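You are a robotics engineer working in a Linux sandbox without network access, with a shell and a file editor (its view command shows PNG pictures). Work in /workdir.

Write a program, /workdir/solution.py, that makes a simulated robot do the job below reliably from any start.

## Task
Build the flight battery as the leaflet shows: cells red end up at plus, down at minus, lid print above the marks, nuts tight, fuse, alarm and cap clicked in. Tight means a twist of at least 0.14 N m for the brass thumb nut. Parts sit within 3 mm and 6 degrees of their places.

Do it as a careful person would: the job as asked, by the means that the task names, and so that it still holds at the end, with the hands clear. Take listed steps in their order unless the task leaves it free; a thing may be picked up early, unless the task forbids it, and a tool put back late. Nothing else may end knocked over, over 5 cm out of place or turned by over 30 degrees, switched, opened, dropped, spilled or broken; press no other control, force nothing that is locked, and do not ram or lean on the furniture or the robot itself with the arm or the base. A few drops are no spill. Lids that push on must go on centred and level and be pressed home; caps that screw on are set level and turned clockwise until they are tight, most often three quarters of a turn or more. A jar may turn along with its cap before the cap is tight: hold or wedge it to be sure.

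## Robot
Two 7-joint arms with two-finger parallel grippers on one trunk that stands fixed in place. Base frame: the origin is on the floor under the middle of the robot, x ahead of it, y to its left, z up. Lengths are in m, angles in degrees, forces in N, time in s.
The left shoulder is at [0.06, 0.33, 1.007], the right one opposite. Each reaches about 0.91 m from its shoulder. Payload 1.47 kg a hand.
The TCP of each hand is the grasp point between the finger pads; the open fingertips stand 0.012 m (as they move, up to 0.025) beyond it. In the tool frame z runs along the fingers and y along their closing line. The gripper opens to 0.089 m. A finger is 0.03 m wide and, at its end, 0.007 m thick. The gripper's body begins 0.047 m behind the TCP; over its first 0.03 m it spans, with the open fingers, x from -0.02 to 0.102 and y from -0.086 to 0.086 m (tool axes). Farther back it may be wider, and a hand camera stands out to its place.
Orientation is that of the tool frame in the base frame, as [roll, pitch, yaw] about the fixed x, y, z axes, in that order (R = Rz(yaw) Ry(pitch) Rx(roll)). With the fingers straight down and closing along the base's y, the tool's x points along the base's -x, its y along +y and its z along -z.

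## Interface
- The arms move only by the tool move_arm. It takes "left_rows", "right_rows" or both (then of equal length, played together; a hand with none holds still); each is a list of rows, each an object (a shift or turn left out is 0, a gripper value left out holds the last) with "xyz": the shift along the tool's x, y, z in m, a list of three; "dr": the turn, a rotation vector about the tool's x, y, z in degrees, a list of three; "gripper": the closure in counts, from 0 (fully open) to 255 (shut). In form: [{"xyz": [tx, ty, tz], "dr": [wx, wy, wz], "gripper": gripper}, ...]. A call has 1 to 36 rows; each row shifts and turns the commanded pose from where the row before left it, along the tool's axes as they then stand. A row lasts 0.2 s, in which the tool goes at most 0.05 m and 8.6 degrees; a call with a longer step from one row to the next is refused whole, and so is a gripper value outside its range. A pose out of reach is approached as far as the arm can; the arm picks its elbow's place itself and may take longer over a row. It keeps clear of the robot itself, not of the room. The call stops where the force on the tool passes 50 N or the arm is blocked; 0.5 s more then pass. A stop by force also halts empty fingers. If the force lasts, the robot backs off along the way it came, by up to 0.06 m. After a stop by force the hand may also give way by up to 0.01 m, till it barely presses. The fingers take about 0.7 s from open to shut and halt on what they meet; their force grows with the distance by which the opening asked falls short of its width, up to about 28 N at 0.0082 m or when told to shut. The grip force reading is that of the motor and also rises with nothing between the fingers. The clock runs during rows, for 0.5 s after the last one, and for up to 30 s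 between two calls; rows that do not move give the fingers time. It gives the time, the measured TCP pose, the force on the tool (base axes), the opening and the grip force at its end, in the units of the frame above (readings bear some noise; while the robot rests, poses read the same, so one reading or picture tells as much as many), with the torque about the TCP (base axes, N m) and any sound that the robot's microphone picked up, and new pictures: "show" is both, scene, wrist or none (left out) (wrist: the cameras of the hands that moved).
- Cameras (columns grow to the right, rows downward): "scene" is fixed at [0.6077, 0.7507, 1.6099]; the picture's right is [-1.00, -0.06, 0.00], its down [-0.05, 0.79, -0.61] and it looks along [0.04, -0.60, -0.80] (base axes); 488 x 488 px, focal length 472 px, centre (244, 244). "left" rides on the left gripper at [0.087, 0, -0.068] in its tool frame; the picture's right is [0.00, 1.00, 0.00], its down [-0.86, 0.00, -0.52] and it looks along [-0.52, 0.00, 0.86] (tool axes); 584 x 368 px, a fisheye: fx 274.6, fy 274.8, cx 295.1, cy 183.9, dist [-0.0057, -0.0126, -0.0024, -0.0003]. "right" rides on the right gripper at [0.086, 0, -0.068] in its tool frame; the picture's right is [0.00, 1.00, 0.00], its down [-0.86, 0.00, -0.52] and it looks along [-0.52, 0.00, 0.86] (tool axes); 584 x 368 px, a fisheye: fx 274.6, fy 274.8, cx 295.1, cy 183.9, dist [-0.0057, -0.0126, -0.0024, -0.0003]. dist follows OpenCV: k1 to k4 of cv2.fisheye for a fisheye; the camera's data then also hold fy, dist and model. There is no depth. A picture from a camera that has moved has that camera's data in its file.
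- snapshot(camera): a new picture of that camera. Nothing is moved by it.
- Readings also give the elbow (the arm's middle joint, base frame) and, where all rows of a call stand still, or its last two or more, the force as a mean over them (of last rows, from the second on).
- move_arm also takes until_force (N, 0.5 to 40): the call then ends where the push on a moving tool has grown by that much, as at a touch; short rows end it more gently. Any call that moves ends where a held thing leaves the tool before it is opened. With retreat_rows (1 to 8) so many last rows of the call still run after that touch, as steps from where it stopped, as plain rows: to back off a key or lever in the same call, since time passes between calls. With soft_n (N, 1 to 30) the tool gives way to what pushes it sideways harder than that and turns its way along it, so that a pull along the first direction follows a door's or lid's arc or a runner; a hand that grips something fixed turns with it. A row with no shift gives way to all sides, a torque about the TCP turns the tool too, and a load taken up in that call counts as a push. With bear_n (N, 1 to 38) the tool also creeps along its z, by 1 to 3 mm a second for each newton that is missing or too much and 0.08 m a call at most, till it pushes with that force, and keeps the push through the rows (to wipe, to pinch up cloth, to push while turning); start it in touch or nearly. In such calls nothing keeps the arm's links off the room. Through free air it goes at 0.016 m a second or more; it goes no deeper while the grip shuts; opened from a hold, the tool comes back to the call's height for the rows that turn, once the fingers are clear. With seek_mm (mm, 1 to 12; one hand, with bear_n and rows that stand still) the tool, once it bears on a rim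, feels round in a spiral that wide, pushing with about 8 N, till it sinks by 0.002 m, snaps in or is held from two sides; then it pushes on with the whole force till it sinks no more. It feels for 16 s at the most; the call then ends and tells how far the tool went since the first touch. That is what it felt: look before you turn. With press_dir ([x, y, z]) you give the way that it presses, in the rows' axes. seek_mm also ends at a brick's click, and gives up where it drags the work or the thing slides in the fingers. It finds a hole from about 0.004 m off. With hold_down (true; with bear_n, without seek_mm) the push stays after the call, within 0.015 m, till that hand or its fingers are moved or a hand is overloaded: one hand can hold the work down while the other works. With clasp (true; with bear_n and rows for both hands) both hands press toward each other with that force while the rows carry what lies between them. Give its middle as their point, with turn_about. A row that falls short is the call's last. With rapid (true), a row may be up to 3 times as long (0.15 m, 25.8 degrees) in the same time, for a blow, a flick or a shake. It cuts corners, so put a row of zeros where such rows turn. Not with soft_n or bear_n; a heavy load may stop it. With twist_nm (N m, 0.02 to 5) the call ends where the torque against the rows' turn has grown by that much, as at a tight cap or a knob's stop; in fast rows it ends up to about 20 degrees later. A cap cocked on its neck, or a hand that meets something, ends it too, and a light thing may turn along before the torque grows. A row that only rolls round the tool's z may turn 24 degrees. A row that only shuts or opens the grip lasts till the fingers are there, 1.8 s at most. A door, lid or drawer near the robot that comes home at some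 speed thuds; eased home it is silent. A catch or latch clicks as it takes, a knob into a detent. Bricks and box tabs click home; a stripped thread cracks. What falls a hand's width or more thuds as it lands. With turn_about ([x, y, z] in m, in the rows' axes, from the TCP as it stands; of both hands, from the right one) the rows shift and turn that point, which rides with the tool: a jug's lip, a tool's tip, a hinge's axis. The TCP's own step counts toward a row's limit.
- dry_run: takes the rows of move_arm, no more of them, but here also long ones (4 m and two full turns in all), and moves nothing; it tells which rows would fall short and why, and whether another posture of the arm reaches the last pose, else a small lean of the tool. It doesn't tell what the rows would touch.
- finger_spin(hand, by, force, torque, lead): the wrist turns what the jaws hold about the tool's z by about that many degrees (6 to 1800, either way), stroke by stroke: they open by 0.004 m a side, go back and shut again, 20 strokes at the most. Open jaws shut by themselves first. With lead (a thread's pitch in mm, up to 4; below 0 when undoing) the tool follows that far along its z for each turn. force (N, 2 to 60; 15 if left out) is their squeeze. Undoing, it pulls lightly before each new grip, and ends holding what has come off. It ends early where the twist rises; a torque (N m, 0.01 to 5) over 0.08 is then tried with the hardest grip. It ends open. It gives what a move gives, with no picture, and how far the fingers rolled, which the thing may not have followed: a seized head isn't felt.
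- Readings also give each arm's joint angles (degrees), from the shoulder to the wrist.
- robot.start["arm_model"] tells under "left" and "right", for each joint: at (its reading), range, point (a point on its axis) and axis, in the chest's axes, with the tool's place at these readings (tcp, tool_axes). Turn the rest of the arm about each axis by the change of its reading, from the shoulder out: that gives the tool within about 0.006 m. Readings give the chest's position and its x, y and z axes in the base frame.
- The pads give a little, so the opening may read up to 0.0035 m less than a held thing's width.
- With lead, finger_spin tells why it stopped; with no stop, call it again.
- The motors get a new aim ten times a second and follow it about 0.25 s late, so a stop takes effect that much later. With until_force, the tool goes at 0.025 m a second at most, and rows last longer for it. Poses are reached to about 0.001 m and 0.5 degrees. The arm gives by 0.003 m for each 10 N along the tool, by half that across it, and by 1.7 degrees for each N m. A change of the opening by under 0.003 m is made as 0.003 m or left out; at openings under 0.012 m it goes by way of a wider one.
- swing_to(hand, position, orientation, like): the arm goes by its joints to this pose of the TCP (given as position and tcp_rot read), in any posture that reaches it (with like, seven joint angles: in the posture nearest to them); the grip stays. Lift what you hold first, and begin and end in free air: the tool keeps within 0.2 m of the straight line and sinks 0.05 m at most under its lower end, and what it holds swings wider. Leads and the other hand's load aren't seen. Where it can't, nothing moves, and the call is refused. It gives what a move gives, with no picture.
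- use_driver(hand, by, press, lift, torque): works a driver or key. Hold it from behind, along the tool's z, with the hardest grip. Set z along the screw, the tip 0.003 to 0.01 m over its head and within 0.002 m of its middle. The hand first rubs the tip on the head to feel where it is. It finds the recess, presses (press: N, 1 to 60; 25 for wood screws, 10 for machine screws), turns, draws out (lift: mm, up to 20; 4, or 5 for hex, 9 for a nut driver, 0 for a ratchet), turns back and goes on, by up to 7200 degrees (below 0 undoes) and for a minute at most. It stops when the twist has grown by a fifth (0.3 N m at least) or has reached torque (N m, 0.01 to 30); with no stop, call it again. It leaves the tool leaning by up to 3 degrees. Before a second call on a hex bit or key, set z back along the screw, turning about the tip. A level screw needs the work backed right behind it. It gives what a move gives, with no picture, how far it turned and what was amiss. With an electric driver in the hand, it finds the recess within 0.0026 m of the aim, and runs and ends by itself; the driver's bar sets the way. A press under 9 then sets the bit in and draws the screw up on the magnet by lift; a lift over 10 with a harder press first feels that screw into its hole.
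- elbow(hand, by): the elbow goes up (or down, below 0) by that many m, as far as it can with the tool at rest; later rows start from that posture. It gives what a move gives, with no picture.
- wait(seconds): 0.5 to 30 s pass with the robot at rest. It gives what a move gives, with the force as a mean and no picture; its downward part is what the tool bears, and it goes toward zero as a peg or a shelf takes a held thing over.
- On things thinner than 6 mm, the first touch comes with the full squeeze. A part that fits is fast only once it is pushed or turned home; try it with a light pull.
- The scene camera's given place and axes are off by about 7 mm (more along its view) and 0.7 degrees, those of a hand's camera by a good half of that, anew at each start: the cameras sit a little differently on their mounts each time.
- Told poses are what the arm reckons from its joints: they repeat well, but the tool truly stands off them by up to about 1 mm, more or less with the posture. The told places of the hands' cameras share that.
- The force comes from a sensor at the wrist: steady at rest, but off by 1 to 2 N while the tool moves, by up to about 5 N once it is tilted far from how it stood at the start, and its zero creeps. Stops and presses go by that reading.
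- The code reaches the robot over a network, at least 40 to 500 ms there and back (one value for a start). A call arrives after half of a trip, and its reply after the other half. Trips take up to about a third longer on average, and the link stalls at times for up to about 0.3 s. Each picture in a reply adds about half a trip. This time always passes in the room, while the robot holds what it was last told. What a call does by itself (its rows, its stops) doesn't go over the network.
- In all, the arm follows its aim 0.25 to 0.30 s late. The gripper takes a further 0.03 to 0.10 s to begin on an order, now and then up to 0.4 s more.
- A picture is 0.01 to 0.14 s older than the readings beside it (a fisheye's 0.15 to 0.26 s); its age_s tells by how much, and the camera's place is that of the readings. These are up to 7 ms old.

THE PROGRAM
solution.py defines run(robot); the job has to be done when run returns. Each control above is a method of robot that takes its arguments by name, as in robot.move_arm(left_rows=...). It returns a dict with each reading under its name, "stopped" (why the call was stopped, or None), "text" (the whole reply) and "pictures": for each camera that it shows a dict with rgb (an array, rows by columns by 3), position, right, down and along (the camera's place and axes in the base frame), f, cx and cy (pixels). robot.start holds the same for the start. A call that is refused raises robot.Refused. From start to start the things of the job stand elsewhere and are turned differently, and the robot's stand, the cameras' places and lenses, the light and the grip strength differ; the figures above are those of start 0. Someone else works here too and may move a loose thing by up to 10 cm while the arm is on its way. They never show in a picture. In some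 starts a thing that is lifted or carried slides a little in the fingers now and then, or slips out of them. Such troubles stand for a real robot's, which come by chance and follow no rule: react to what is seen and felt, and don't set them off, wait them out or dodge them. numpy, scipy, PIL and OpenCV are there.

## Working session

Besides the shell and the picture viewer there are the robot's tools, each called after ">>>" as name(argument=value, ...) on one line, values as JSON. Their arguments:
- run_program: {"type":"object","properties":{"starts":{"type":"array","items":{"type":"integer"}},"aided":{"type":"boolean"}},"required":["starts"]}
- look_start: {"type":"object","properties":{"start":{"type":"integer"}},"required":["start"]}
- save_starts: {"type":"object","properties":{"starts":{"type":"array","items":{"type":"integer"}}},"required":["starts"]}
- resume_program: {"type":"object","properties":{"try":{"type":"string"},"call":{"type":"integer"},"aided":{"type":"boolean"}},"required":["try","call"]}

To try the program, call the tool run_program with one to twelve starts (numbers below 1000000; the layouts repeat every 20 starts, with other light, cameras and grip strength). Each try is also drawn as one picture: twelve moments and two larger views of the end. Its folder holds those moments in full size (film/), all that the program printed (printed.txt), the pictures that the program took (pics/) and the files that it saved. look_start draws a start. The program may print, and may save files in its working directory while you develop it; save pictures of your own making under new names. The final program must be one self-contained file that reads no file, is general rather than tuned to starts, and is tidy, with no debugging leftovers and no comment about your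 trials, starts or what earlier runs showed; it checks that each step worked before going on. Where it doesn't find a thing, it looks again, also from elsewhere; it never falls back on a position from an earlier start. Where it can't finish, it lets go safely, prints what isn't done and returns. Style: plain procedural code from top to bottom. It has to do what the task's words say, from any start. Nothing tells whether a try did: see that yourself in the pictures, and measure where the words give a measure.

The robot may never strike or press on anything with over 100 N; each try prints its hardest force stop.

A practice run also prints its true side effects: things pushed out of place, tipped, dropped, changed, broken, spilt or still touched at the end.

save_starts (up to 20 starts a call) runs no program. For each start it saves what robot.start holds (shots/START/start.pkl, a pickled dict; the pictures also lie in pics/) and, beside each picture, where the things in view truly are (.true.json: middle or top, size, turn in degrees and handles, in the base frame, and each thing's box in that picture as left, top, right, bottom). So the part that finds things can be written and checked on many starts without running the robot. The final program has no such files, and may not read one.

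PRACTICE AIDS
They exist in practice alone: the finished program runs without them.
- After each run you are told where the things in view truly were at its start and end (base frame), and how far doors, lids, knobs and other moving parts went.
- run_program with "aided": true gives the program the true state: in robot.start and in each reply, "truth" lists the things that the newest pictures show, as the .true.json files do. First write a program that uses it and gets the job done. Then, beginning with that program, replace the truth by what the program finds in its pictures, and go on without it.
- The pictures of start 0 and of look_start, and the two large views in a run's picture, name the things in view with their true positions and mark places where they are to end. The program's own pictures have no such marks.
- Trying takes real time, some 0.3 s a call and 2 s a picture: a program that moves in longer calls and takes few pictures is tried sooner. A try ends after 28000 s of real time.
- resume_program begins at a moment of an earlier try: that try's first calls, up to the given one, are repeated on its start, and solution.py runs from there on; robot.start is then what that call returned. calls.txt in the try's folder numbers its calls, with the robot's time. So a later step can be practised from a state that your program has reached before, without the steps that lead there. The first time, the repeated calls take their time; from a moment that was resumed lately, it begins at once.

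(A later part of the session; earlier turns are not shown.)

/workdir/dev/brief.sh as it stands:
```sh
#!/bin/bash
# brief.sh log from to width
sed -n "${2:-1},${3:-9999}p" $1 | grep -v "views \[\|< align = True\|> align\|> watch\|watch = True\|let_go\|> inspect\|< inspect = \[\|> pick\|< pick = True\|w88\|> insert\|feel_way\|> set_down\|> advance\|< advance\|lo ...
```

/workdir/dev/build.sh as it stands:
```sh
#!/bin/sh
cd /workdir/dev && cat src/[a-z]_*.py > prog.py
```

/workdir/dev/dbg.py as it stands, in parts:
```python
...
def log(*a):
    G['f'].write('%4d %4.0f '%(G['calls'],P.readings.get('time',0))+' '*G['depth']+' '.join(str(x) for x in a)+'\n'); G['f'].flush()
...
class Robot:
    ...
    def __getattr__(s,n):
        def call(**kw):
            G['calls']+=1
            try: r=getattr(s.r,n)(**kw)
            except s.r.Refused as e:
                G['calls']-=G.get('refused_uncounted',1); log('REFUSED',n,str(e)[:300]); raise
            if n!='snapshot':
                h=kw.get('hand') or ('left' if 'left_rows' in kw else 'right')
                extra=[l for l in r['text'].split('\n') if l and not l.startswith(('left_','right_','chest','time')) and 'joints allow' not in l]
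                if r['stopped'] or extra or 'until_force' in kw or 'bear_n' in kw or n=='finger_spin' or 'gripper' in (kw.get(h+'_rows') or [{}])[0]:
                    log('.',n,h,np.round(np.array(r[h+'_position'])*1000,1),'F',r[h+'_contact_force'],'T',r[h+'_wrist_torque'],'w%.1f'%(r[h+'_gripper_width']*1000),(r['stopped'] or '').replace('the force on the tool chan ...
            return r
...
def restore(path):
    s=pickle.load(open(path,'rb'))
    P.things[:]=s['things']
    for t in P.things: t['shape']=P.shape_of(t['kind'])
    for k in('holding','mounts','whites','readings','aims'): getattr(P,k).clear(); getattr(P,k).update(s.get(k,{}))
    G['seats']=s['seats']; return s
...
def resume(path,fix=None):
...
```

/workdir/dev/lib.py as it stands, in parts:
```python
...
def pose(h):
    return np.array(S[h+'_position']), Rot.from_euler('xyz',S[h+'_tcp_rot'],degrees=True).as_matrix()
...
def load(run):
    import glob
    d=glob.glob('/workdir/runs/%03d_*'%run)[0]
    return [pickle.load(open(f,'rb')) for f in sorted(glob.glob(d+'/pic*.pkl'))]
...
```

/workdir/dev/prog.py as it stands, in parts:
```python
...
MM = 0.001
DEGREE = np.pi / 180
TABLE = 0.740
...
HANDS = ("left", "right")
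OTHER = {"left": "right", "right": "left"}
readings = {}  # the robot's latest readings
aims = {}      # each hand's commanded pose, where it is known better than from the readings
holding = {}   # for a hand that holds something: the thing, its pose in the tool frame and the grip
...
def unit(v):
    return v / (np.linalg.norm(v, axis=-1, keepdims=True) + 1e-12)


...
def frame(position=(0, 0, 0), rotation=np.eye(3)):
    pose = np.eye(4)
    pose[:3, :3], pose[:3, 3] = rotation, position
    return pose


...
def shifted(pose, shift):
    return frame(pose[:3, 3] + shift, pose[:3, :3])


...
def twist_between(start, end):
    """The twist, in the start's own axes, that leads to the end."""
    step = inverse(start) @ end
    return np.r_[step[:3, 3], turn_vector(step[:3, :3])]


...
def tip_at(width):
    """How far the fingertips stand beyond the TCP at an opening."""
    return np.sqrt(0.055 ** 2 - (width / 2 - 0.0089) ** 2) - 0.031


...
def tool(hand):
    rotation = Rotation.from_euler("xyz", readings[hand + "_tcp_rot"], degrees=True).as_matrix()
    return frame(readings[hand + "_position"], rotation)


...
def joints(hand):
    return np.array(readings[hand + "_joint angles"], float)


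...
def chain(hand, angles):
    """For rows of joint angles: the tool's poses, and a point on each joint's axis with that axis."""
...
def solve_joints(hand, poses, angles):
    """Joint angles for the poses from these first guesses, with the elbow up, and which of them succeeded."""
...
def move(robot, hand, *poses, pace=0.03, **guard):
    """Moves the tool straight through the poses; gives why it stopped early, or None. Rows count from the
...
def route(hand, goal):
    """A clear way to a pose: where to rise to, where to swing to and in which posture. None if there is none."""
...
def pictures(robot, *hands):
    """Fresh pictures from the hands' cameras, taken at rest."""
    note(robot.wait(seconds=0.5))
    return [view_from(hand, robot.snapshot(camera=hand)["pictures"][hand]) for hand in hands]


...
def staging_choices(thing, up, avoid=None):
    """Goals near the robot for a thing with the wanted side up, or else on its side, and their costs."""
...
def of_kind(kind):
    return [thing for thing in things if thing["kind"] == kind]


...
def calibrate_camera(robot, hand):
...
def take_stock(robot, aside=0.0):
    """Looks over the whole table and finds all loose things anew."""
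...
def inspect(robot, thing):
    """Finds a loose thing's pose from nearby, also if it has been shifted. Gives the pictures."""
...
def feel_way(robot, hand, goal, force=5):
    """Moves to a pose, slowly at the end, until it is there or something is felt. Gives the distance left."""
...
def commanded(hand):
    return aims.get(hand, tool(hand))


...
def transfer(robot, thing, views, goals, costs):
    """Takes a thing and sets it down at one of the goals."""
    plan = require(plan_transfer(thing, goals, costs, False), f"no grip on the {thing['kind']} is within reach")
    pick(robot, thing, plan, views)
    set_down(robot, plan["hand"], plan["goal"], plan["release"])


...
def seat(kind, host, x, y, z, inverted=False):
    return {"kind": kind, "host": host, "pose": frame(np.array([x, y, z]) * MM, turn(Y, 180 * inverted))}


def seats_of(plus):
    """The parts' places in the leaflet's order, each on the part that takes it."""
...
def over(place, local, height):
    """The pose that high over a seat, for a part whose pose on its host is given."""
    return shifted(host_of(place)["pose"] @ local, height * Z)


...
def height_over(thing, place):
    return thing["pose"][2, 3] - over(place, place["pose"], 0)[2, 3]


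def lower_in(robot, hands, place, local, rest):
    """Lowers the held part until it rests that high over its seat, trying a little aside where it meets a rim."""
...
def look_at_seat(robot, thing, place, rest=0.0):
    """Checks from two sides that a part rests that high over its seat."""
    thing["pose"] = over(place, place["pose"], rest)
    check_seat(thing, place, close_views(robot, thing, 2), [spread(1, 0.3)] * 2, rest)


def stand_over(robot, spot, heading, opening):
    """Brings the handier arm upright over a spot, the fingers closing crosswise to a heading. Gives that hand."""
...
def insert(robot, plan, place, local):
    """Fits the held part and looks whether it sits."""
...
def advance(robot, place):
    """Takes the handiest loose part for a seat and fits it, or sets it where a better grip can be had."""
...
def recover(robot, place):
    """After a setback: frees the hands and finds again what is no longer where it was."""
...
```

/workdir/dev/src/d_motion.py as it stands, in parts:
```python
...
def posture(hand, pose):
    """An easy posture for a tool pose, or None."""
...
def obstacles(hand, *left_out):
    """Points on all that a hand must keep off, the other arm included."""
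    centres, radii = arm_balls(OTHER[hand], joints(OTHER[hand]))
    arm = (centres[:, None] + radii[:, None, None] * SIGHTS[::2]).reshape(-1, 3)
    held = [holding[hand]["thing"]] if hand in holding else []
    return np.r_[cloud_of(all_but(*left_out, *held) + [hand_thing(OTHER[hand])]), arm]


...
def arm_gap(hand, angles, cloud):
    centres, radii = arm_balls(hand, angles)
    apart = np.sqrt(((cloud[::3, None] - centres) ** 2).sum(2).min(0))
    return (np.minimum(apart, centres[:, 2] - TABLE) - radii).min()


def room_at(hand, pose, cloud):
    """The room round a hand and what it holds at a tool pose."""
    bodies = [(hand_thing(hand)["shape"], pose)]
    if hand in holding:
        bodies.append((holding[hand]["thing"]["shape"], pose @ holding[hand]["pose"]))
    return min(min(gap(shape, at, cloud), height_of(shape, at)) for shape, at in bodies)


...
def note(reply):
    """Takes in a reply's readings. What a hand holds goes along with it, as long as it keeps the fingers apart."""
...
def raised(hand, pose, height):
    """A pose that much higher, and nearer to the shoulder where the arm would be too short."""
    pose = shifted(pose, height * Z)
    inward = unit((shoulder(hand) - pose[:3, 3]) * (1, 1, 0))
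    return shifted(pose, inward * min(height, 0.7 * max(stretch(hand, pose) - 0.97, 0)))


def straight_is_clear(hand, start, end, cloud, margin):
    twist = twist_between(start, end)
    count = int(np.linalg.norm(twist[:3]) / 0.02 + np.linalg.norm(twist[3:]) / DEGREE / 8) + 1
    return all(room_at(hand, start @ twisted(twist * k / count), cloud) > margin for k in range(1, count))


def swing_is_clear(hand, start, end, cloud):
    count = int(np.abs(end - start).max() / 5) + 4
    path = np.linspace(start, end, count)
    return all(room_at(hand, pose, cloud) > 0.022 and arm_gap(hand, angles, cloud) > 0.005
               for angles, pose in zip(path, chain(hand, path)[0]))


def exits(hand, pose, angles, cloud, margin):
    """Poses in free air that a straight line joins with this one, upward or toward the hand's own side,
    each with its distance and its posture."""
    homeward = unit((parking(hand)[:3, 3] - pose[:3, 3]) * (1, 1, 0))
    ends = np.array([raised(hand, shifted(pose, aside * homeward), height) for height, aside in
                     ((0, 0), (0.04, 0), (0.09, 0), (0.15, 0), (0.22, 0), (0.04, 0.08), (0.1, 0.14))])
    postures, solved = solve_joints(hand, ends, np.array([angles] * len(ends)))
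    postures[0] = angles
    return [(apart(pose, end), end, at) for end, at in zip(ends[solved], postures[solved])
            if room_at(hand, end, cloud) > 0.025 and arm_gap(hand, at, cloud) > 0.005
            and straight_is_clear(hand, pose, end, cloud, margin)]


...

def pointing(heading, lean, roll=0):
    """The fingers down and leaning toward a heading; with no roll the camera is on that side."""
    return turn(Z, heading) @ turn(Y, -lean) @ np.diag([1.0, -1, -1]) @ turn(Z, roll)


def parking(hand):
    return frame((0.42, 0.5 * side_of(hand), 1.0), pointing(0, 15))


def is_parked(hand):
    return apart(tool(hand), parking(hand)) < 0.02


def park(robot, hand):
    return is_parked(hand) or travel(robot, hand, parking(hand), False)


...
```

```bash
cd /workdir/dev; ./brief.sh ../runs/017_start0/log.txt 1 400 220 | grep -v "^ *[0-9]* [0-9]* \. \(left\|right\) .* w[0-9.]* $"; ls ../runs/017_start0/*.pkl | grep state
```

```text
1108 1620 > run_down(nut[606. 87.8 859.] up[-0.03 -0.01 1.] yaw-89.6 seat(nut [-89. 0. 12.]))
1108 1620 < height 0.0042 
1108 1620 > spin(nut[606. 87.8 859.] up[-0.03 -0.01 1.] yaw-89.6 seat(nut [-89. 0. 12.]) 1543.4132)
1108 1620 < height 0.0042 
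1116 1635 measure#1 seat_error nut 86/129 d[0.91 -3.06 0.95] r[0.6 -0.1 -0.]; lid 303/323 d[0.35 -3.92 0.03] r[0. 0. -0.4]
1116 1635 < seat_error(nut[606. 87.8 859.] up[-0.03 -0.01 1.] yaw-89.6 seat(nut [-89. 0. 12.]) [[0.0001,0.0001,0.0001,0.0009,0.0009,0.0009]] 0.0042) = [-0.0009,-0.0001,0.0009,0.0018,0.0102,0.0074] 
1120 1640 . finger_spin left [605.9 85. 879.] F [-0.3,-0.3,-0.2] w30.4 fingers rolled: 1080.0 | strokes: 7
1121 1701 . finger_spin left [606.4 84.6 878.5] F [-0.5,-0.4,-0.3] w29.5 fingers rolled: 463.0 | strokes: 4
1123 1733 < spin = False 
1123 1733 > look_at_seat(nut[606.6 84.8 860.7] up[-0.01 0. 1.] yaw-89.4 seat(nut [-89. 0. 12.]) 0.0015)
1132 1749 measure#2 seat_error nut 209/270 d[0.18 0.44 -0.55] r[0.5 0.5 -0.]; lid 606/790 d[0.02 -0.42 0.06] r[0. -0. -0.1]
1132 1749 < seat_error(nut[606.7 84. 857.] up[-0. -0. 1.] yaw-89.8 seat(nut [-89. 0. 12.]) [[0.001,0.001,0.001,0.0052,0.0052,0.0052],[0.001,0.001,0.001,0.0052,0.0052,0.0052]] 0.0015) = [-0.0009,0.0001,-0.0006,-0.009,0.00
1132 1749 < look_at_seat = None 
1132 1749 < height 0.0009 
1132 1749 < run_down = None 2s
1132 1749 > fit_part(seat(nut [89. 0. 12.]))
1143 1769 < plan_transfer(nut[545.2 -422.7 748.2] up[1. 0.01 0.03] yaw71.8) = None 
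1143 1769 < plan_transfer(nut[545.2 -422.7 748.2] up[1. 0.01 0.03] yaw71.8) = plan(right c5.6 Y place lean 12 open 36/36) 
1148 1783 measure#3 pick nut 71/132 d[1.32 -0.25 -1.78] r[0.9 -0. 0.3]
1148 1783 measure#4 pick nut 365/561 d[0.13 -0.22 -0.4] r[2.7 -0.1 -1.6]
1155 1795 REFUSED swing_to it found no way there; nothing moved
1155 1795 travel FAILED right P[552.5 -524.1 807.4] z[-0.04 0.2 -0.98] x[0.17 -0.96 -0.21]
1155 1795 REFUSED swing_to it found no way there; nothing moved
1155 1795 travel FAILED right P[552.5 -524.1 847.4] z[-0.04 0.2 -0.98] x[0.17 -0.96 -0.21]
1155 1795 SETBACK set_down there is no clear way to set a part down
1155 1795 > recover(seat(nut [89. 0. 12.]))
1155 1795 > put_away(right [0.0,0.0,1.0])
1158 1798 measure#5 nut 98/110 d[0.69 -1.45 0.] r[1.5 -0.1 0.1]
1162 1806 measure#6 nut 99/111 d[1.11 0.51 -1.58] r[-0.1 -0.6 0.]
1162 1806 < follow_slide(right) = None 
1162 1806 measure#7 nut 63/118 d[0.65 0.93 0.67] r[-1. -2.7 0.]
1167 1815 < put_away = None 
1168 1817 < recover = None 
1178 1832 < plan_transfer(nut[550.4 -509.8 745.5] up[-0.01 -0.01 1.] yaw-156.1) = plan(right c0.1 Y place lean 0 open 36/36) 
1182 1837 measure#8 pick nut 113/129 d[2.42 1.48 -1.97] r[-0.3 -0.1 -0.]
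1182 1837 measure#9 pick nut 416/526 d[1.24 0.74 -0.02] r[-0.1 -0.1 -0.]
1197 1862 measure#10 nut 100/176 d[0.41 -0.22 1.75] r[0. -0. 0.]; lid 411/473 d[0.23 1.48 -0.71] r[0. 0. 0.]
1197 1862 < follow_slide(right) = None 
1197 1862 measure#11 nut 111/179 d[0.42 -0.22 -0.01] r[-0.9 0.3 -0.]; lid 414/475 d[0.21 1.39 -0.56] r[0. 0. 0.1]
1197 1862 measure#12 follow_studs studs 53/68 d[-0.08 0.14 -0.03] r[0. -0. -0.]
1197 1862 < misfit 0.0020 
1201 1866 measure#13 nut 124/185 d[-0.01 0.26 -0.06] r[0. -0.1 0.]; lid 432/492 d[0.11 -0.14 -0.47] r[0. 0. 0.]
1201 1866 < follow_slide(right) = None 
1201 1866 measure#14 nut 124/185 d[-0.01 0.26 -0.06] r[0. -0.1 0.]; lid 432/492 d[0.11 -0.14 -0.47] r[0. 0. 0.]
1201 1866 measure#15 follow_studs studs 58/77 d[-0.17 0.18 -0.03] r[0. -0. -0.]
1201 1866 < misfit 0.0003 
1205 1869 measure#16 nut 84/177 d[-0.26 -0.54 -0.05] r[2. -0.6 -0.]; lid 420/482 d[0.12 -0.32 -0.55] r[0. -0. -0.1]
1205 1869 < follow_slide(right) = None 
1205 1869 measure#17 nut 84/166 d[-0.25 0.38 0.09] r[-0.2 0. 0.]; lid 423/483 d[0.09 -0.4 -0.48] r[0. -0. -0.]
1205 1869 measure#18 follow_studs studs 58/67 d[0.04 0.07 -0.] r[0. 0. 0.]
1205 1869 < misfit 0.0005 
1207 1871 . right [607.1 -94.3 885.5] F [-1.7,-1.2,0.5] w19.6 stopped in row 12 (right hand): TOUCH 
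1207 1874 < height 0.0110 
1210 1876 . right [607.1 -94.1 884.8] F [-0.9,-1.1,-0.1] w19.6 stopped in row 11 (right hand): TOUCH 
1210 1879 < height 0.0103 
1215 1883 measure#19 nut 108/165 d[-0.29 0.57 -0.22] r[-0.8 0.3 -0.]; lid 425/487 d[-0.12 -0.15 -0.41] r[0. -0. 0.1]
1215 1883 < follow_slide(right) = None 
1215 1883 measure#20 nut 108/165 d[-0.29 0.57 -0.22] r[-0.8 0.3 -0.]; lid 425/487 d[-0.12 -0.15 -0.41] r[0. -0. 0.1]
1215 1883 measure#21 follow_studs studs 57/65 d[-0.1 -0.02 0.] r[-0. 0. -0.]
1215 1883 < misfit 0.0013 
1217 1885 . right [607.7 -95.1 878.7] F [-0.4,-0.6,0.8] w19.6 stopped in row 18 (right hand): TOUCH 
1217 1889 < height 0.0039 
1222 1893 measure#22 seat_error nut 216/277 d[1.29 -0.28 -0.16] r[0.2 -0.4 -0.]; lid 599/691 d[0.69 -0.55 -0.51] r[-0. -0. 0.3]
1222 1893 < seat_error(nut[607.7 -93.3 859.] up[0. 0. 1.] yaw75.1 seat(nut [89. 0. 12.]) [[0.0001,0.0001,0.0001,0.0009,0.0009,0.0009],[0.0015,0.0015,0.0015,0.0052,0.0052,0.0052]] 0.0040) = [-0.0003,0.0002,0.0003,0.007,0.
1222 1893 > run_down(nut[608.6 -93.4 859.3] up[-0. 0.01 1.] yaw-89.8 seat(nut [89. 0. 12.]))
1222 1893 < height 0.0043 
1222 1893 > spin(nut[608.6 -93.4 859.3] up[-0. 0.01 1.] yaw-89.8 seat(nut [89. 0. 12.]) 1593.5063)
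1222 1893 < height 0.0043 
1228 1903 measure#23 seat_error nut 95/129 d[-0.01 0.64 -0.43] r[0.7 -0.3 0.]; lid 294/329 d[-0.17 0.2 -0.5] r[0. 0. 0.2]
1228 1903 < seat_error(nut[608.6 -93.4 859.3] up[-0. 0.01 1.] yaw-89.8 seat(nut [89. 0. 12.]) [[0.0001,0.0001,0.0001,0.0009,0.0009,0.0009]] 0.0043) = [-0.0004,-0.0002,0.0001,0.0056,0.0114,-0.0039] 
1232 1908 . finger_spin right [608.3 -94.5 879.3] F [-0.8,-0.8,0.1] w30.7 fingers rolled: 1080.0 | strokes: 7
1233 1978 . finger_spin right [608.3 -94.6 877.5] F [-0.9,-0.7,0.2] w29.5 fingers rolled: 514.0 | strokes: 4
1235 2018 < spin = False 
1235 2018 > look_at_seat(nut[608.4 -93.1 859.4] up[-0.01 0.01 1.] yaw-89.5 seat(nut [89. 0. 12.]) 0.0015)
1242 2026 measure#24 seat_error nut 206/266 d[-0.45 -0.37 -1.27] r[1.1 -0.4 0.]; lid 544/612 d[-0.38 -1.02 -0.31] r[0. 0. 0.2]
1242 2026 < seat_error(nut[608.6 -93.5 856.5] up[-0. -0. 1.] yaw-89.3 seat(nut [89. 0. 12.]) [[0.001,0.001,0.001,0.0052,0.0052,0.0052],[0.001,0.001,0.001,0.0052,0.0052,0.0052]] 0.0015) = [-0.0007,-0.0004,-0.0009,0.0072,0
1242 2026 < look_at_seat = None 
1242 2026 < height 0.0006 
1242 2026 < run_down = None 
1242 2026 > tighten_nuts()
1242 2026 > spin(nut[608.2 -93.8 855.7] up[-0.02 0.01 1.] yaw-89.3 seat(nut [89. 0. 12.]) 2160)
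1242 2026 < height 0.0006 
1246 2032 measure#25 seat_error nut 93/129 d[0.04 0.32 -0.08] r[0.1 -0.6 -0.]; lid 287/316 d[0.05 0.22 -0.57] r[0. 0. 0.1]
1246 2032 < seat_error(nut[608.2 -93.8 855.7] up[-0.02 0.01 1.] yaw-89.3 seat(nut [89. 0. 12.]) [[0.0001,0.0001,0.0001,0.0009,0.0009,0.0009]] 0.0006) = [-0.0001,-0.0002,0.0005,0.0106,0.0005,-0.0024] 
1250 2038 . finger_spin right [608.2 -94.5 874.8] F [-0.8,-0.6,-0.2] w29.5 the twist at the wrist rose to the torque asked for fingers rolled: 620.0 | strokes: 6 | stopped: 
1252 2095 < spin = True 
1252 2095 > spin(nut[605.7 83.6 855.5] up[0. 0. 1.] yaw-89.1 seat(nut [-89. 0. 12.]) 2160)
1252 2095 < height 0.0005 
1257 2104 measure#26 seat_error nut 98/129 d[0.71 -1.38 -0.23] r[-0.6 -0.1 -0.]; lid 283/308 d[0.06 -1.57 0.45] r[0. -0. -0.3]
1257 2104 < seat_error(nut[605.7 83.6 855.5] up[0. 0. 1.] yaw-89.1 seat(nut [-89. 0. 12.]) [[0.0001,0.0001,0.0001,0.0009,0.0009,0.0009]] 0.0005) = [-0.0002,0.0003,-0.0007,0.0019,-0.0105,0.0045] 
1261 2110 . finger_spin left [606.5 83.5 876.7] F [-0.3,-0.5,-0.2] w30.7 the twist at the wrist rose to the torque asked for fingers rolled: 595.0 | strokes: 5 | stopped: 
1263 2154 < spin = True 
1263 2154 > spin(nut[608.8 -94.1 855.5] up[0. 0. 1.] yaw-89.0 seat(nut [89. 0. 12.]) 2160)
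1263 2154 < height -0.0004 
1268 2162 measure#27 seat_error nut 96/129 d[0.22 1.12 0.31] r[-0.3 -1. -0.]; lid 287/314 d[0.53 1.1 -0.56] r[0. 0. -0.1]
1268 2162 < seat_error(nut[608.8 -94.1 855.5] up[0. 0. 1.] yaw-89.0 seat(nut [89. 0. 12.]) [[0.0001,0.0001,0.0001,0.0009,0.0009,0.0009]] -0.0004) = [-0.0,-0.0002,0.0009,0.0169,-0.0058,0.0016] 
1272 2168 . finger_spin right [608.5 -94.7 875.6] F [-0.8,-0.6,-0.2] w29.5 the twist at the wrist rose to the torque asked for fingers rolled: 30.0 | strokes: 2 | stopped: 
1274 2184 < spin = True 
1274 2184 > look_at_seat(nut[606. 82.3 855.5] up[0. -0. 1.] yaw-89.2 seat(nut [-89. 0. 12.]))
1282 2196 measure#28 seat_error nut 190/271 d[0.44 0.16 -0.43] r[0.1 -1.2 -0.]; lid 568/648 d[0.05 -0.54 -0.02] r[0. 0. -0.2]
1282 2196 < seat_error(nut[606.7 83.4 855.] up[-0. -0. 1.] yaw-89.3 seat(nut [-89. 0. 12.]) [[0.001,0.001,0.001,0.0052,0.0052,0.0052],[0.001,0.001,0.001,0.0052,0.0052,0.0052]] 0.0000) = [-0.0007,0.0001,-0.0004,0.022,0.00
1282 2196 < look_at_seat = None 
1282 2196 > look_at_seat(nut[608.8 -94.5 855.5] up[0. 0. 1.] yaw-89.3 seat(nut [89. 0. 12.]))
1290 2210 measure#29 seat_error nut 209/271 d[-0.08 0.26 -1.21] r[0.2 -1.3 0.]; lid 558/645 d[0.03 -0.16 -0.26] r[0.1 0. 0.2]
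1290 2210 < seat_error(nut[608.6 -95.1 855.5] up[-0. -0. 1.] yaw-89.5 seat(nut [89. 0. 12.]) [[0.001,0.001,0.001,0.0052,0.0052,0.0052],[0.001,0.001,0.001,0.0052,0.0052,0.0052]] 0.0000) = [-0.0004,-0.0004,-0.0009,0.0223,0
1290 2210 < look_at_seat = None 
1290 2210 < tighten_nuts = None 4s
1290 2210 > fit_part(seat(fuse [-42. 0. 20.]))
1302 2226 < plan_transfer(fuse[650.9 -380.6 750.8] up[-0.01 -1. -0.] yaw-86.4 arr [0.0,0.0] True) = plan(right c8.5 X place lean 89 open 45/45) 4s
1306 2236 measure#30 pick fuse 174/195 d[-0.28 -0.13 -0.02] r[-0.1 -1.3 0.4]
1306 2236 measure#31 pick fuse 737/904 d[-0.26 -0.13 -0.16] r[0. -0.1 0.1]
1313 2248 REFUSED swing_to it found no way there; nothing moved
1313 2248 travel FAILED right P[584.9 35. 904.] z[1. 0.01 -0.] x[0. -0. 1.]
1321 2264 measure#32 fuse 187/271 d[-3.7 -0.24 0.25] r[0.2 -1.9 -0.]; lid 394/491 d[-1.77 0.22 -1.47] r[-0.1 0. -0.2]
1321 2264 < follow_slide(right) = None 
1321 2264 measure#33 fuse 199/278 d[-0.77 -0.21 1.23] r[0.3 -4.3 -0.3]; lid 397/494 d[-1.84 0.58 -1.47] r[-0.1 0. -0.2]
1321 2264 < misfit 0.0017 
1325 2268 measure#34 fuse 228/301 d[0.41 -0.49 0.16] r[0.3 -0.6 -0.]; lid 396/489 d[-0.12 0.13 -1.21] r[-0.1 0. -0.1]
1325 2268 < misfit 0.0005 
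1325 2268 > press_home([right,left] seat(fuse [-42. 0. 20.]) P[-41.5 0. 20.] z[-0. 0. 1.] x[-1. 0. 0.])
1325 2268 exit
1325 2268 END real 522 cpu 33 mem 150
../runs/017_start0/state1108.pkl
../runs/017_start0/state1132.pkl
../runs/017_start0/state1155.pkl
../runs/017_start0/state1189.pkl
../runs/017_start0/state1222.pkl
../runs/017_start0/state1242.pkl
../runs/017_start0/state1290.pkl
../runs/017_start0/state1313.pkl
../runs/017_start0/state1325.pkl
```

```bash
cd /workdir/dev; cat > /workdir/solution.py <<'EOF'
import sys; sys.path.insert(0,'/workdir/dev')
import dbg, prog as P, numpy as np
from prog import *
def fix(r,s):
    hands,place,local=s['args']; hand=hands[0]; thing=holding[hand]['thing']
    try: P.lower_in(r,hands,place,local,0.003)
    except Setback: pass
    dbg.log('heard',readings.get('heard'))
    for k in range(6):
        P.pictures(r,*hands)
        dbg.log('h',P.height_over(thing,place),readings[hand+'_contact_force'])
        P.move(r,hand,shifted(P.commanded(hand),-1*MM*Z),pace=MM)
        dbg.log('heard',readings.get('heard'),readings['text'][-100:].replace('\n','|'))
    P.pictures(r,*hands)
    return True
def run(robot): dbg.run(robot,dbg.resume('/workdir/runs/017_start0/state1325.pkl',fix))
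EOF
cat > t17.py <<'EOF'
import dbg, prog as P, numpy as np
from prog import *
for call,goal in ((1155,None),(1313,None)):
    s=dbg.restore('/workdir/runs/017_start0/state%d.pkl'%call)
    hand='right'
    if call==1155:
        z=unit(np.array([-0.04,0.2,-0.98])); x=np.array([0.17,-0.96,-0.21]); p=(0.5525,-0.5241,0.8074)
    else:
        z=unit(np.array([1,0.01,0.])); x=np.array([0,0,1.]); p=(0.5849,0.035,0.904)
    x=unit(x-z*(x@z)); goal=frame(p,np.c_[x,np.cross(z,x),z])
    rise,top,ang=route(hand,goal)
    first=solve_joints(hand,rise[None],joints(hand)[None])[0][0]
    print(call,joints(hand),first,ang,sep='\n')
    path=chain(hand,np.linspace(first,ang,12))[0][:,:3,3]
    print(path*1000)
EOF
python3 t17.py
```

```text
1155
[ -37.    46.8    2.1   92.3   49.2   91.1 -145.9]
[ -35.54   46.85    0.22   92.04   50.25   91.96 -146.4 ]
[-25.06  24.13  -0.   104.53  11.06  58.86  48.51]
[[ 544.2  -438.4   806.9 ]
 [ 540.05 -442.36  803.46]
 [ 536.59 -447.77  801.17]
 [ 533.98 -454.44  800.14]
 [ 532.35 -462.17  800.51]
 [ 531.78 -470.7   802.35]
 [ 532.35 -479.78  805.76]
 [ 534.1  -489.16  810.78]
 [ 537.03 -498.55  817.46]
 [ 541.12 -507.68  825.79]
 [ 546.3  -516.29  835.79]
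 [ 552.5  -524.1   847.4 ]]
1313
[-4.  36.1 -1.  92.5  1.5 51.5 -9.5]
[-4.59 36.15 -0.29 92.43  0.98 51.51 -9.14]
[  49.11   18.74   -0.    120.68 -123.87   64.47  147.3 ]
[[ 664.7  -379.3   812.7 ]
 [ 650.47 -356.97  812.45]
 [ 640.67 -337.48  817.  ]
 [ 635.77 -318.23  826.23]
 [ 635.38 -296.6   839.83]
 [ 638.25 -270.2   857.26]
 [ 642.36 -237.15  877.8 ]
 [ 645.14 -196.31  900.6 ]
 [ 643.63 -147.42  924.66]
 [ 634.83  -91.26  948.94]
 [ 615.99  -29.56  972.4 ]
 [ 584.9    35.    994.  ]]
```

>>> resume_program(try="017_start0", call=1325)

```text
start 0: the program ran to its end; ended at 2309 s after 41 calls; force stops 0; side effects: pack fuse is still touched; picture: runs/018_start0/film.png
truly, at the start (base frame, m): pack base middle [0.683, 0.018, 0.8], turned -68.0 degrees; blue cell middle [0.625, 0.528, 0.775], turned 42.0 degrees; blue cell middle [0.558, 0.271, 0.783], turned -96.0 degrees; blue cell middle [0.623, 0.264, 0.783], turned -96.0 degrees; blue cell middle [0.629, 0.324, 0.783], turned -96.0 degrees; blue cell middle [0.552, 0.211, 0.783], turned -96.0 degrees; blue cell middle [0.617, 0.205, 0.783], turned -96.0 degrees; side panel middle [0.713, 0.255, 0.793], turned -96.0 degrees; side panel middle [0.783, 0.249, 0.793], turned -96.0 degrees; cell grid middle [0.74, -0.294, 0.76], turned -92.0 degrees; copper link middle [0.699, -0.125, 0.748], turned -2.0 degrees; copper link middle [0.52, 0.017, 0.748], turned 70.0 degrees; copper link middle [0.495, -0.24, 0.748], turned 99.0 degrees; pack lid middle [0.854, -0.308, 0.756], turned 111.0 degrees; brass thumb nut middle [0.605, -0.338, 0.755], turned -132.0 degrees; brass thumb nut middle [0.546, -0.423, 0.75], turned -2.0 degrees
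truly, at the end (base frame, m): pack base middle [0.609, -0.003, 0.8], turned -90.0 degrees; side panel middle [0.625, -0.004, 0.791], turned -90.0 degrees; side panel middle [0.593, -0.003, 0.791], turned -90.0 degrees; cell grid middle [0.609, -0.003, 0.827], turned 90.0 degrees; pack lid middle [0.609, -0.002, 0.849], turned -90.0 degrees; brass thumb nut middle [0.609, 0.086, 0.855], turned 160.0 degrees; brass thumb nut middle [0.664, -0.194, 0.755], turned 176.0 degrees; blade fuse middle [0.61, 0.042, 0.87], turned 89.0 degrees; voltage alarm middle [0.684, -0.229, 0.755], turned 129.0 degrees; dust cap middle [0.675, -0.275, 0.754], turned -117.0 degrees; cell rack middle [0.676, 0.259, 0.755], turned -96.0 degrees; fittings board middle [0.691, -0.288, 0.748], turned -92.0 degrees; leaflet middle [1.017, 0.052, 0.873], turned -100.0 degrees
```

```bash
cd /workdir/dev; ./brief.sh ../runs/018_start0/log.txt 1 400 220; tail -5 ../runs/018_start0/calls.txt | cut -c1-200
```

```text
1329 2279 measure#1 fuse 216/304 d[0.19 -0.14 -2.64] r[-0.2 -0.4 0.1]; lid 230/492 d[2.28 1.29 0.86] r[-0. -0. -0.3]
1329 2279 < follow_slide(right) = None 
1329 2279 measure#2 fuse 135/264 d[0.45 -0.3 2.61] r[-0.1 -3.8 0.1]; lid 232/491 d[3.05 0.18 0.12] r[-0. -0. -0.4]
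1329 2279 < misfit 0.0029 
1333 2282 measure#3 fuse 222/308 d[0.95 0.13 -0.35] r[-0.1 -0.2 -0.]; lid 241/488 d[0.65 1.97 0.24] r[-0. -0. -0.2]
1333 2282 < follow_slide(right) = None 
1333 2282 measure#4 fuse 166/305 d[-0.45 0.14 -0.16] r[-0.1 -4. 0.]; lid 245/488 d[0.65 1.93 0.16] r[-0. -0. -0.3]
1333 2282 < misfit 0.0024 
1337 2285 measure#5 fuse 237/313 d[0.54 0.12 -0.15] r[-0.1 0.2 -0.3]; lid 249/491 d[0.46 0.64 0.36] r[-0. -0. 0.]
1337 2285 < misfit 0.0007 
1339 2287 . right [588.9 40.7 884.2] F [-2.8,-0.7,1.1] w29.3 stopped in row 13 (right hand): TOUCH 
1339 2290 < height 0.0043 
1339 2290 heard None
1342 2292 < height 0.0042 
1342 2292 h 0.004229914765407128 [-2.8,-0.6,0.9]
1343 2293 heard None ition: [-0.0002,-0.0,1.007]|chest axes: [[1.0,0.0,0.0001],[0.0,1.0,0.0],[-0.0001,0.0,1.0]]
1346 2294 < height 0.0043 
1346 2294 h 0.004300062381094594 [-3.2,-1.0,3.1]
1347 2296 heard None ition: [-0.0002,-0.0,1.007]|chest axes: [[1.0,0.0,0.0001],[0.0,1.0,0.0],[-0.0001,0.0,1.0]]
1350 2297 < height 0.0042 
1350 2297 h 0.004235450421775755 [-3.7,-1.3,4.4]
1351 2299 heard None ition: [-0.0002,-0.0,1.007]|chest axes: [[1.0,0.0,0.0002],[0.0,1.0,0.0],[-0.0002,0.0,1.0]]
1354 2300 < height 0.0042 
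1354 2300 h 0.0041716308980352945 [-4.2,-1.7,5.5]
1355 2302 heard None ition: [-0.0002,-0.0,1.007]|chest axes: [[1.0,0.0,0.0001],[0.0,1.0,0.0],[-0.0001,0.0,1.0]]
1358 2303 < height 0.0041 
1358 2303 h 0.004112067200307434 [-3.4,-1.3,6.3]
1359 2304 heard None ition: [-0.0003,-0.0,1.007]|chest axes: [[1.0,0.0,0.0002],[0.0,1.0,0.0],[-0.0002,0.0,1.0]]
1362 2306 < height 0.0042 
1362 2306 h 0.004154575597371757 [-3.7,-1.6,7.6]
1363 2307 heard None ition: [-0.0003,-0.0,1.007]|chest axes: [[1.0,0.0,0.0002],[0.0,1.0,0.0],[-0.0002,0.0,1.0]]
1366 2308 END real 50 cpu 3 mem 130
1362 2306.0 s snapshot
1363 2307.0 s move_arm
1364 2308.2 s wait
1365 2308.4 s snapshot
1366 2308.7 s snapshot
```

```bash
cd /workdir/dev; python3 - <<'EOF'
s=open('src/d_motion.py').read()
a=s.index('def exits('); b=s.index('def pointing(')
s=s[:a]+'''def exits(hand, pose, angles, cloud, margin, least):
    """Poses in free air that a straight line joins with this one, upward or toward the hand's own side,
    each with its distance and its posture."""
    homeward = unit((parking(hand)[:3, 3] - pose[:3, 3]) * (1, 1, 0))
    steps = np.array([(0, 0), (0.04, 0), (0.09, 0), (0.15, 0), (0.22, 0), (0.04, 0.08), (0.1, 0.14)])
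    ends = np.array([raised(hand, shifted(pose, aside * homeward), height) for height, aside in steps])
    postures, solved = solve_joints(hand, ends, np.array([angles] * len(ends)))
    postures[0] = angles
    solved &= (steps[:, 0] >= least) | (ends[:, 2, 3] > TABLE + 0.25)
    return [(apart(pose, end), end, at) for end, at in zip(ends[solved], postures[solved])
            if room_at(hand, end, cloud) > 0.025 and arm_gap(hand, at, cloud) > 0.005
            and straight_is_clear(hand, pose, end, cloud, margin)]


def route(hand, goal, least):
    """A clear way to a pose: where to rise to, where to swing to and in which posture. None if there is none."""
    start, cloud = tool(hand), obstacles(hand)
    margin = min(room_at(hand, start, cloud), room_at(hand, goal, cloud), 0.012) - 3 * MM
    final = posture(hand, goal)
    if final is None:
        return None
    if (np.abs(final - joints(hand)).max() < 25 and np.linalg.norm(twist_between(start, goal)[3:]) < 25 * DEGREE
            and straight_is_clear(hand, start, goal, cloud, margin)):
        return start, None, None
    pairs = product(exits(hand, start, joints(hand), cloud, margin, least), exits(hand, goal, final, cloud, margin, least))
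    for (_, rise, first), (_, top, last) in sorted(pairs, key=lambda pair: np.hypot(pair[0][0], pair[1][0])):
        if swing_is_clear(hand, first, last, cloud):
            return rise, top, last
    return None


def apart(one, other):
    return np.linalg.norm(one[:3, 3] - other[:3, 3])


def swing(robot, hand, pose, angles):
    aims.pop(hand, None)
    euler = Rotation.from_matrix(pose[:3, :3]).as_euler("xyz", degrees=True)
    return note(robot.swing_to(hand=hand, position=pose[:3, 3].tolist(), orientation=euler.tolist(),
                               like=angles.tolist()))["stopped"]


def travel(robot, hand, goal, make_way=True):
    """Brings the tool to a pose through free air, higher up if a swing is refused. The other arm steps
    aside if it has to. Gives whether the tool is there."""
    for least in (0, 0.09, 0.15):
        if (way := route(hand, goal, least)) is None:
            break
        rise, top, angles = way
        try:
            stopped = ((apart(rise, tool(hand)) > MM and move(robot, hand, rise))
                       or (top is not None and swing(robot, hand, top, angles))
                       or ((top is None or apart(top, goal) > MM) and move(robot, hand, goal)))
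        except robot.Refused:
            continue
        return not stopped and apart(tool(hand), goal) < 4 * MM
    other = OTHER[hand]
    return (make_way and other not in holding and not is_parked(other) and park(robot, other)
            and travel(robot, hand, goal, False))


'''+s[b:]
open('src/d_motion.py','w').write(s)
EOF
./build.sh
python3 - <<'EOF'
import json,glob
for n in range(20):
    for d in (n,n+100):
        fs=glob.glob(f'/workdir/shots/{d}/*scene*.true.json')+glob.glob(f'/workdir/shots/{d}/pics/*scene*.true.json')
        if fs:
            t=json.load(open(fs[0])); t=t if isinstance(t,list) else t.get('things',t)
            print(d,[(x.get('middle'),x.get('turn_deg',x.get('turn'))) for x in t if 'lid' in x['name']]); break
EOF
```

```text
0 [(None, None)]
1 [(None, None)]
2 [(None, None)]
3 [(None, None)]
4 [(None, None)]
5 [(None, None)]
6 [(None, None)]
7 [(None, None)]
8 [(None, None)]
9 [(None, None)]
10 [(None, None)]
11 [(None, None)]
12 [(None, None)]
13 [(None, None)]
14 [(None, None)]
15 [(None, None)]
16 [(None, None)]
17 [(None, None)]
18 [(None, None)]
19 [(None, None)]
```

```bash
cd /workdir/dev; python3 - <<'EOF'
import json,glob
for n in range(20):
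    fs=glob.glob(f'/workdir/shots/{n}/pics/*scene*.true.json')+glob.glob(f'/workdir/shots/{n}/*scene*.true.json')
    t=json.load(open(fs[0])); t=t if isinstance(t,list) else t.get('things',t)
    print(n,[[v for k,v in x.items() if k not in('name','box')][:3] for x in t if 'lid' in x['name']])
EOF
```

```text
0 [[[0.854, -0.308, 0.756], [0.198, 0.042, 0.02], 111.0]]
1 [[[0.847, -0.276, 0.758], [0.198, 0.042, 0.02], -99.0]]
2 [[[0.795, -0.25, 0.758], [0.198, 0.042, 0.02], -90.0]]
3 [[[0.856, -0.354, 0.758], [0.198, 0.042, 0.02], -85.0]]
4 [[[0.831, -0.242, 0.758], [0.198, 0.042, 0.02], -122.0]]
5 [[[0.902, -0.258, 0.756], [0.198, 0.042, 0.02], 171.0]]
6 [[[0.897, -0.334, 0.755], [0.198, 0.042, 0.02], 170.0]]
7 [[[0.817, -0.198, 0.758], [0.198, 0.042, 0.02], -78.0]]
8 [[[0.902, -0.223, 0.755], [0.198, 0.042, 0.02], -164.0]]
9 [[[0.76, -0.292, 0.758], [0.198, 0.042, 0.02], -91.0]]
10 [[[0.771, -0.248, 0.758], [0.198, 0.042, 0.02], -86.0]]
11 [[[0.895, -0.337, 0.75], [0.198, 0.042, 0.02], 90.0]]
12 [[[0.811, -0.123, 0.758], [0.198, 0.042, 0.02], -86.0]]
13 [[[0.829, -0.247, 0.758], [0.198, 0.042, 0.02], -97.0]]
14 [[[0.845, -0.284, 0.758], [0.198, 0.042, 0.02], -70.0]]
15 [[[0.795, -0.35, 0.758], [0.198, 0.042, 0.02], -90.0]]
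16 [[[0.81, -0.333, 0.758], [0.198, 0.042, 0.02], -92.0]]
17 [[[0.885, -0.296, 0.756], [0.198, 0.042, 0.02], -8.0]]
18 [[[0.829, -0.265, 0.758], [0.198, 0.042, 0.02], -87.0]]
19 [[[0.857, -0.358, 0.758], [0.198, 0.042, 0.02], 5.0]]
```

```bash
cd /workdir/dev; cat > x1.py <<'EOF'
import dbg, prog as P, numpy as np, os
from prog import *
S=int(os.getcwd().split('start')[-1])
def press_home(r,hands,place,local):
    hand=hands[0]; thing=holding[hand]['thing']
    try: P.lower_in(r,hands,place,local,0.007)
    except Setback: pass
    down=(tool(hand)[:3,:3].T@-Z).round(3).tolist()
    if S in (2,9):
        aims.pop(hand,None)
        rep=note(r.move_arm(**{hand+'_rows':[{}]*10},bear_n=30,seek_mm=2,press_dir=down))
        dbg.log('heard',rep.get('heard'),'h',P.height_over(thing,place))
    elif S==10:
        for f in (8,14,20,26,32):
            aims.pop(hand,None)
            rep=note(r.move_arm(**{hand+'_rows':[{}]*12},bear_n=f,press_dir=down))
            dbg.log('F',f,'heard',rep.get('heard'),'h',P.height_over(thing,place))
    else:
        for f in range(12):
            P.move(r,hand,shifted(P.commanded(hand),-2*MM*Z),pace=MM,until_force=20)
            dbg.log('heard',readings.get('heard'),'h',P.height_over(thing,place))
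            if readings[hand+'_contact_force'][2]>28: break
    P.pictures(r,*hands)
    aims.pop(hand,None)
    P.move(r,hand,shifted(tool(hand),6*MM*Z),pace=0.5*MM,until_force=3+max(readings[hand+'_contact_force'][2],0))
    dbg.log('pulled',readings.get('heard'),'h',P.height_over(thing,place))
    P.pictures(r,*hands)
def hook(r):
    P.note(r.start)
    for hand in HANDS: P.park(r,hand)
    for hand in HANDS: P.calibrate_camera(r,hand)
    P.take_stock(r)
    lid,=of_kind('lid')
    for _ in range(3):
        try:
            P.transfer(r,lid,P.inspect(r,lid),*P.staging_choices(lid,Z)); break
        except Setback: P.recover(r,P.seat('lid','base',0,0,0))
    P.inspect(r,lid); lid['fitted']=None
    P.pack_with=lambda host:[lid]
    P.press_home=press_home
    for place in P.seats_of([1]*6)[-3:]:
        for _ in range(2):
            try:
                P.advance(r,place)
                if not any(t.get('fitted') is place for t in things): continue
                along=lid['pose'][:3,0]
                top={'fuse':20,'alarm':21.4,'cap':16}[place['kind']]*MM
                spot=over(place,place['pose'],top+tip_at(0))[:3,3]
                hand=P.stand_over(r,spot,np.degrees(np.arctan2(along[1],along[0])),0)
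                stand=frame(spot,tool(hand)[:3,:3])
                dbg.log('left',P.feel_way(r,hand,shifted(stand,-3*MM*Z)))
                aims.pop(hand,None)
                rep=note(r.move_arm(**{hand+'_rows':[{}]*12},bear_n=35))
                dbg.log('heard',rep.get('heard'),'over',tool(hand)[2,3]-spot[2])
                P.move(r,hand,shifted(stand,0.04*Z))
                P.look_at_seat(r,[t for t in things if t.get('fitted') is place][0],place)
                break
            except Setback:
                try: P.recover(r,place)
                except Setback: pass
    for hand in HANDS: P.park(r,hand)
EOF
cat > /workdir/solution.py <<'EOF'
import sys; sys.path.insert(0,'/workdir/dev')
import dbg, x1
def run(robot): dbg.run(robot,x1.hook)
EOF
```

```text
(no output)
```

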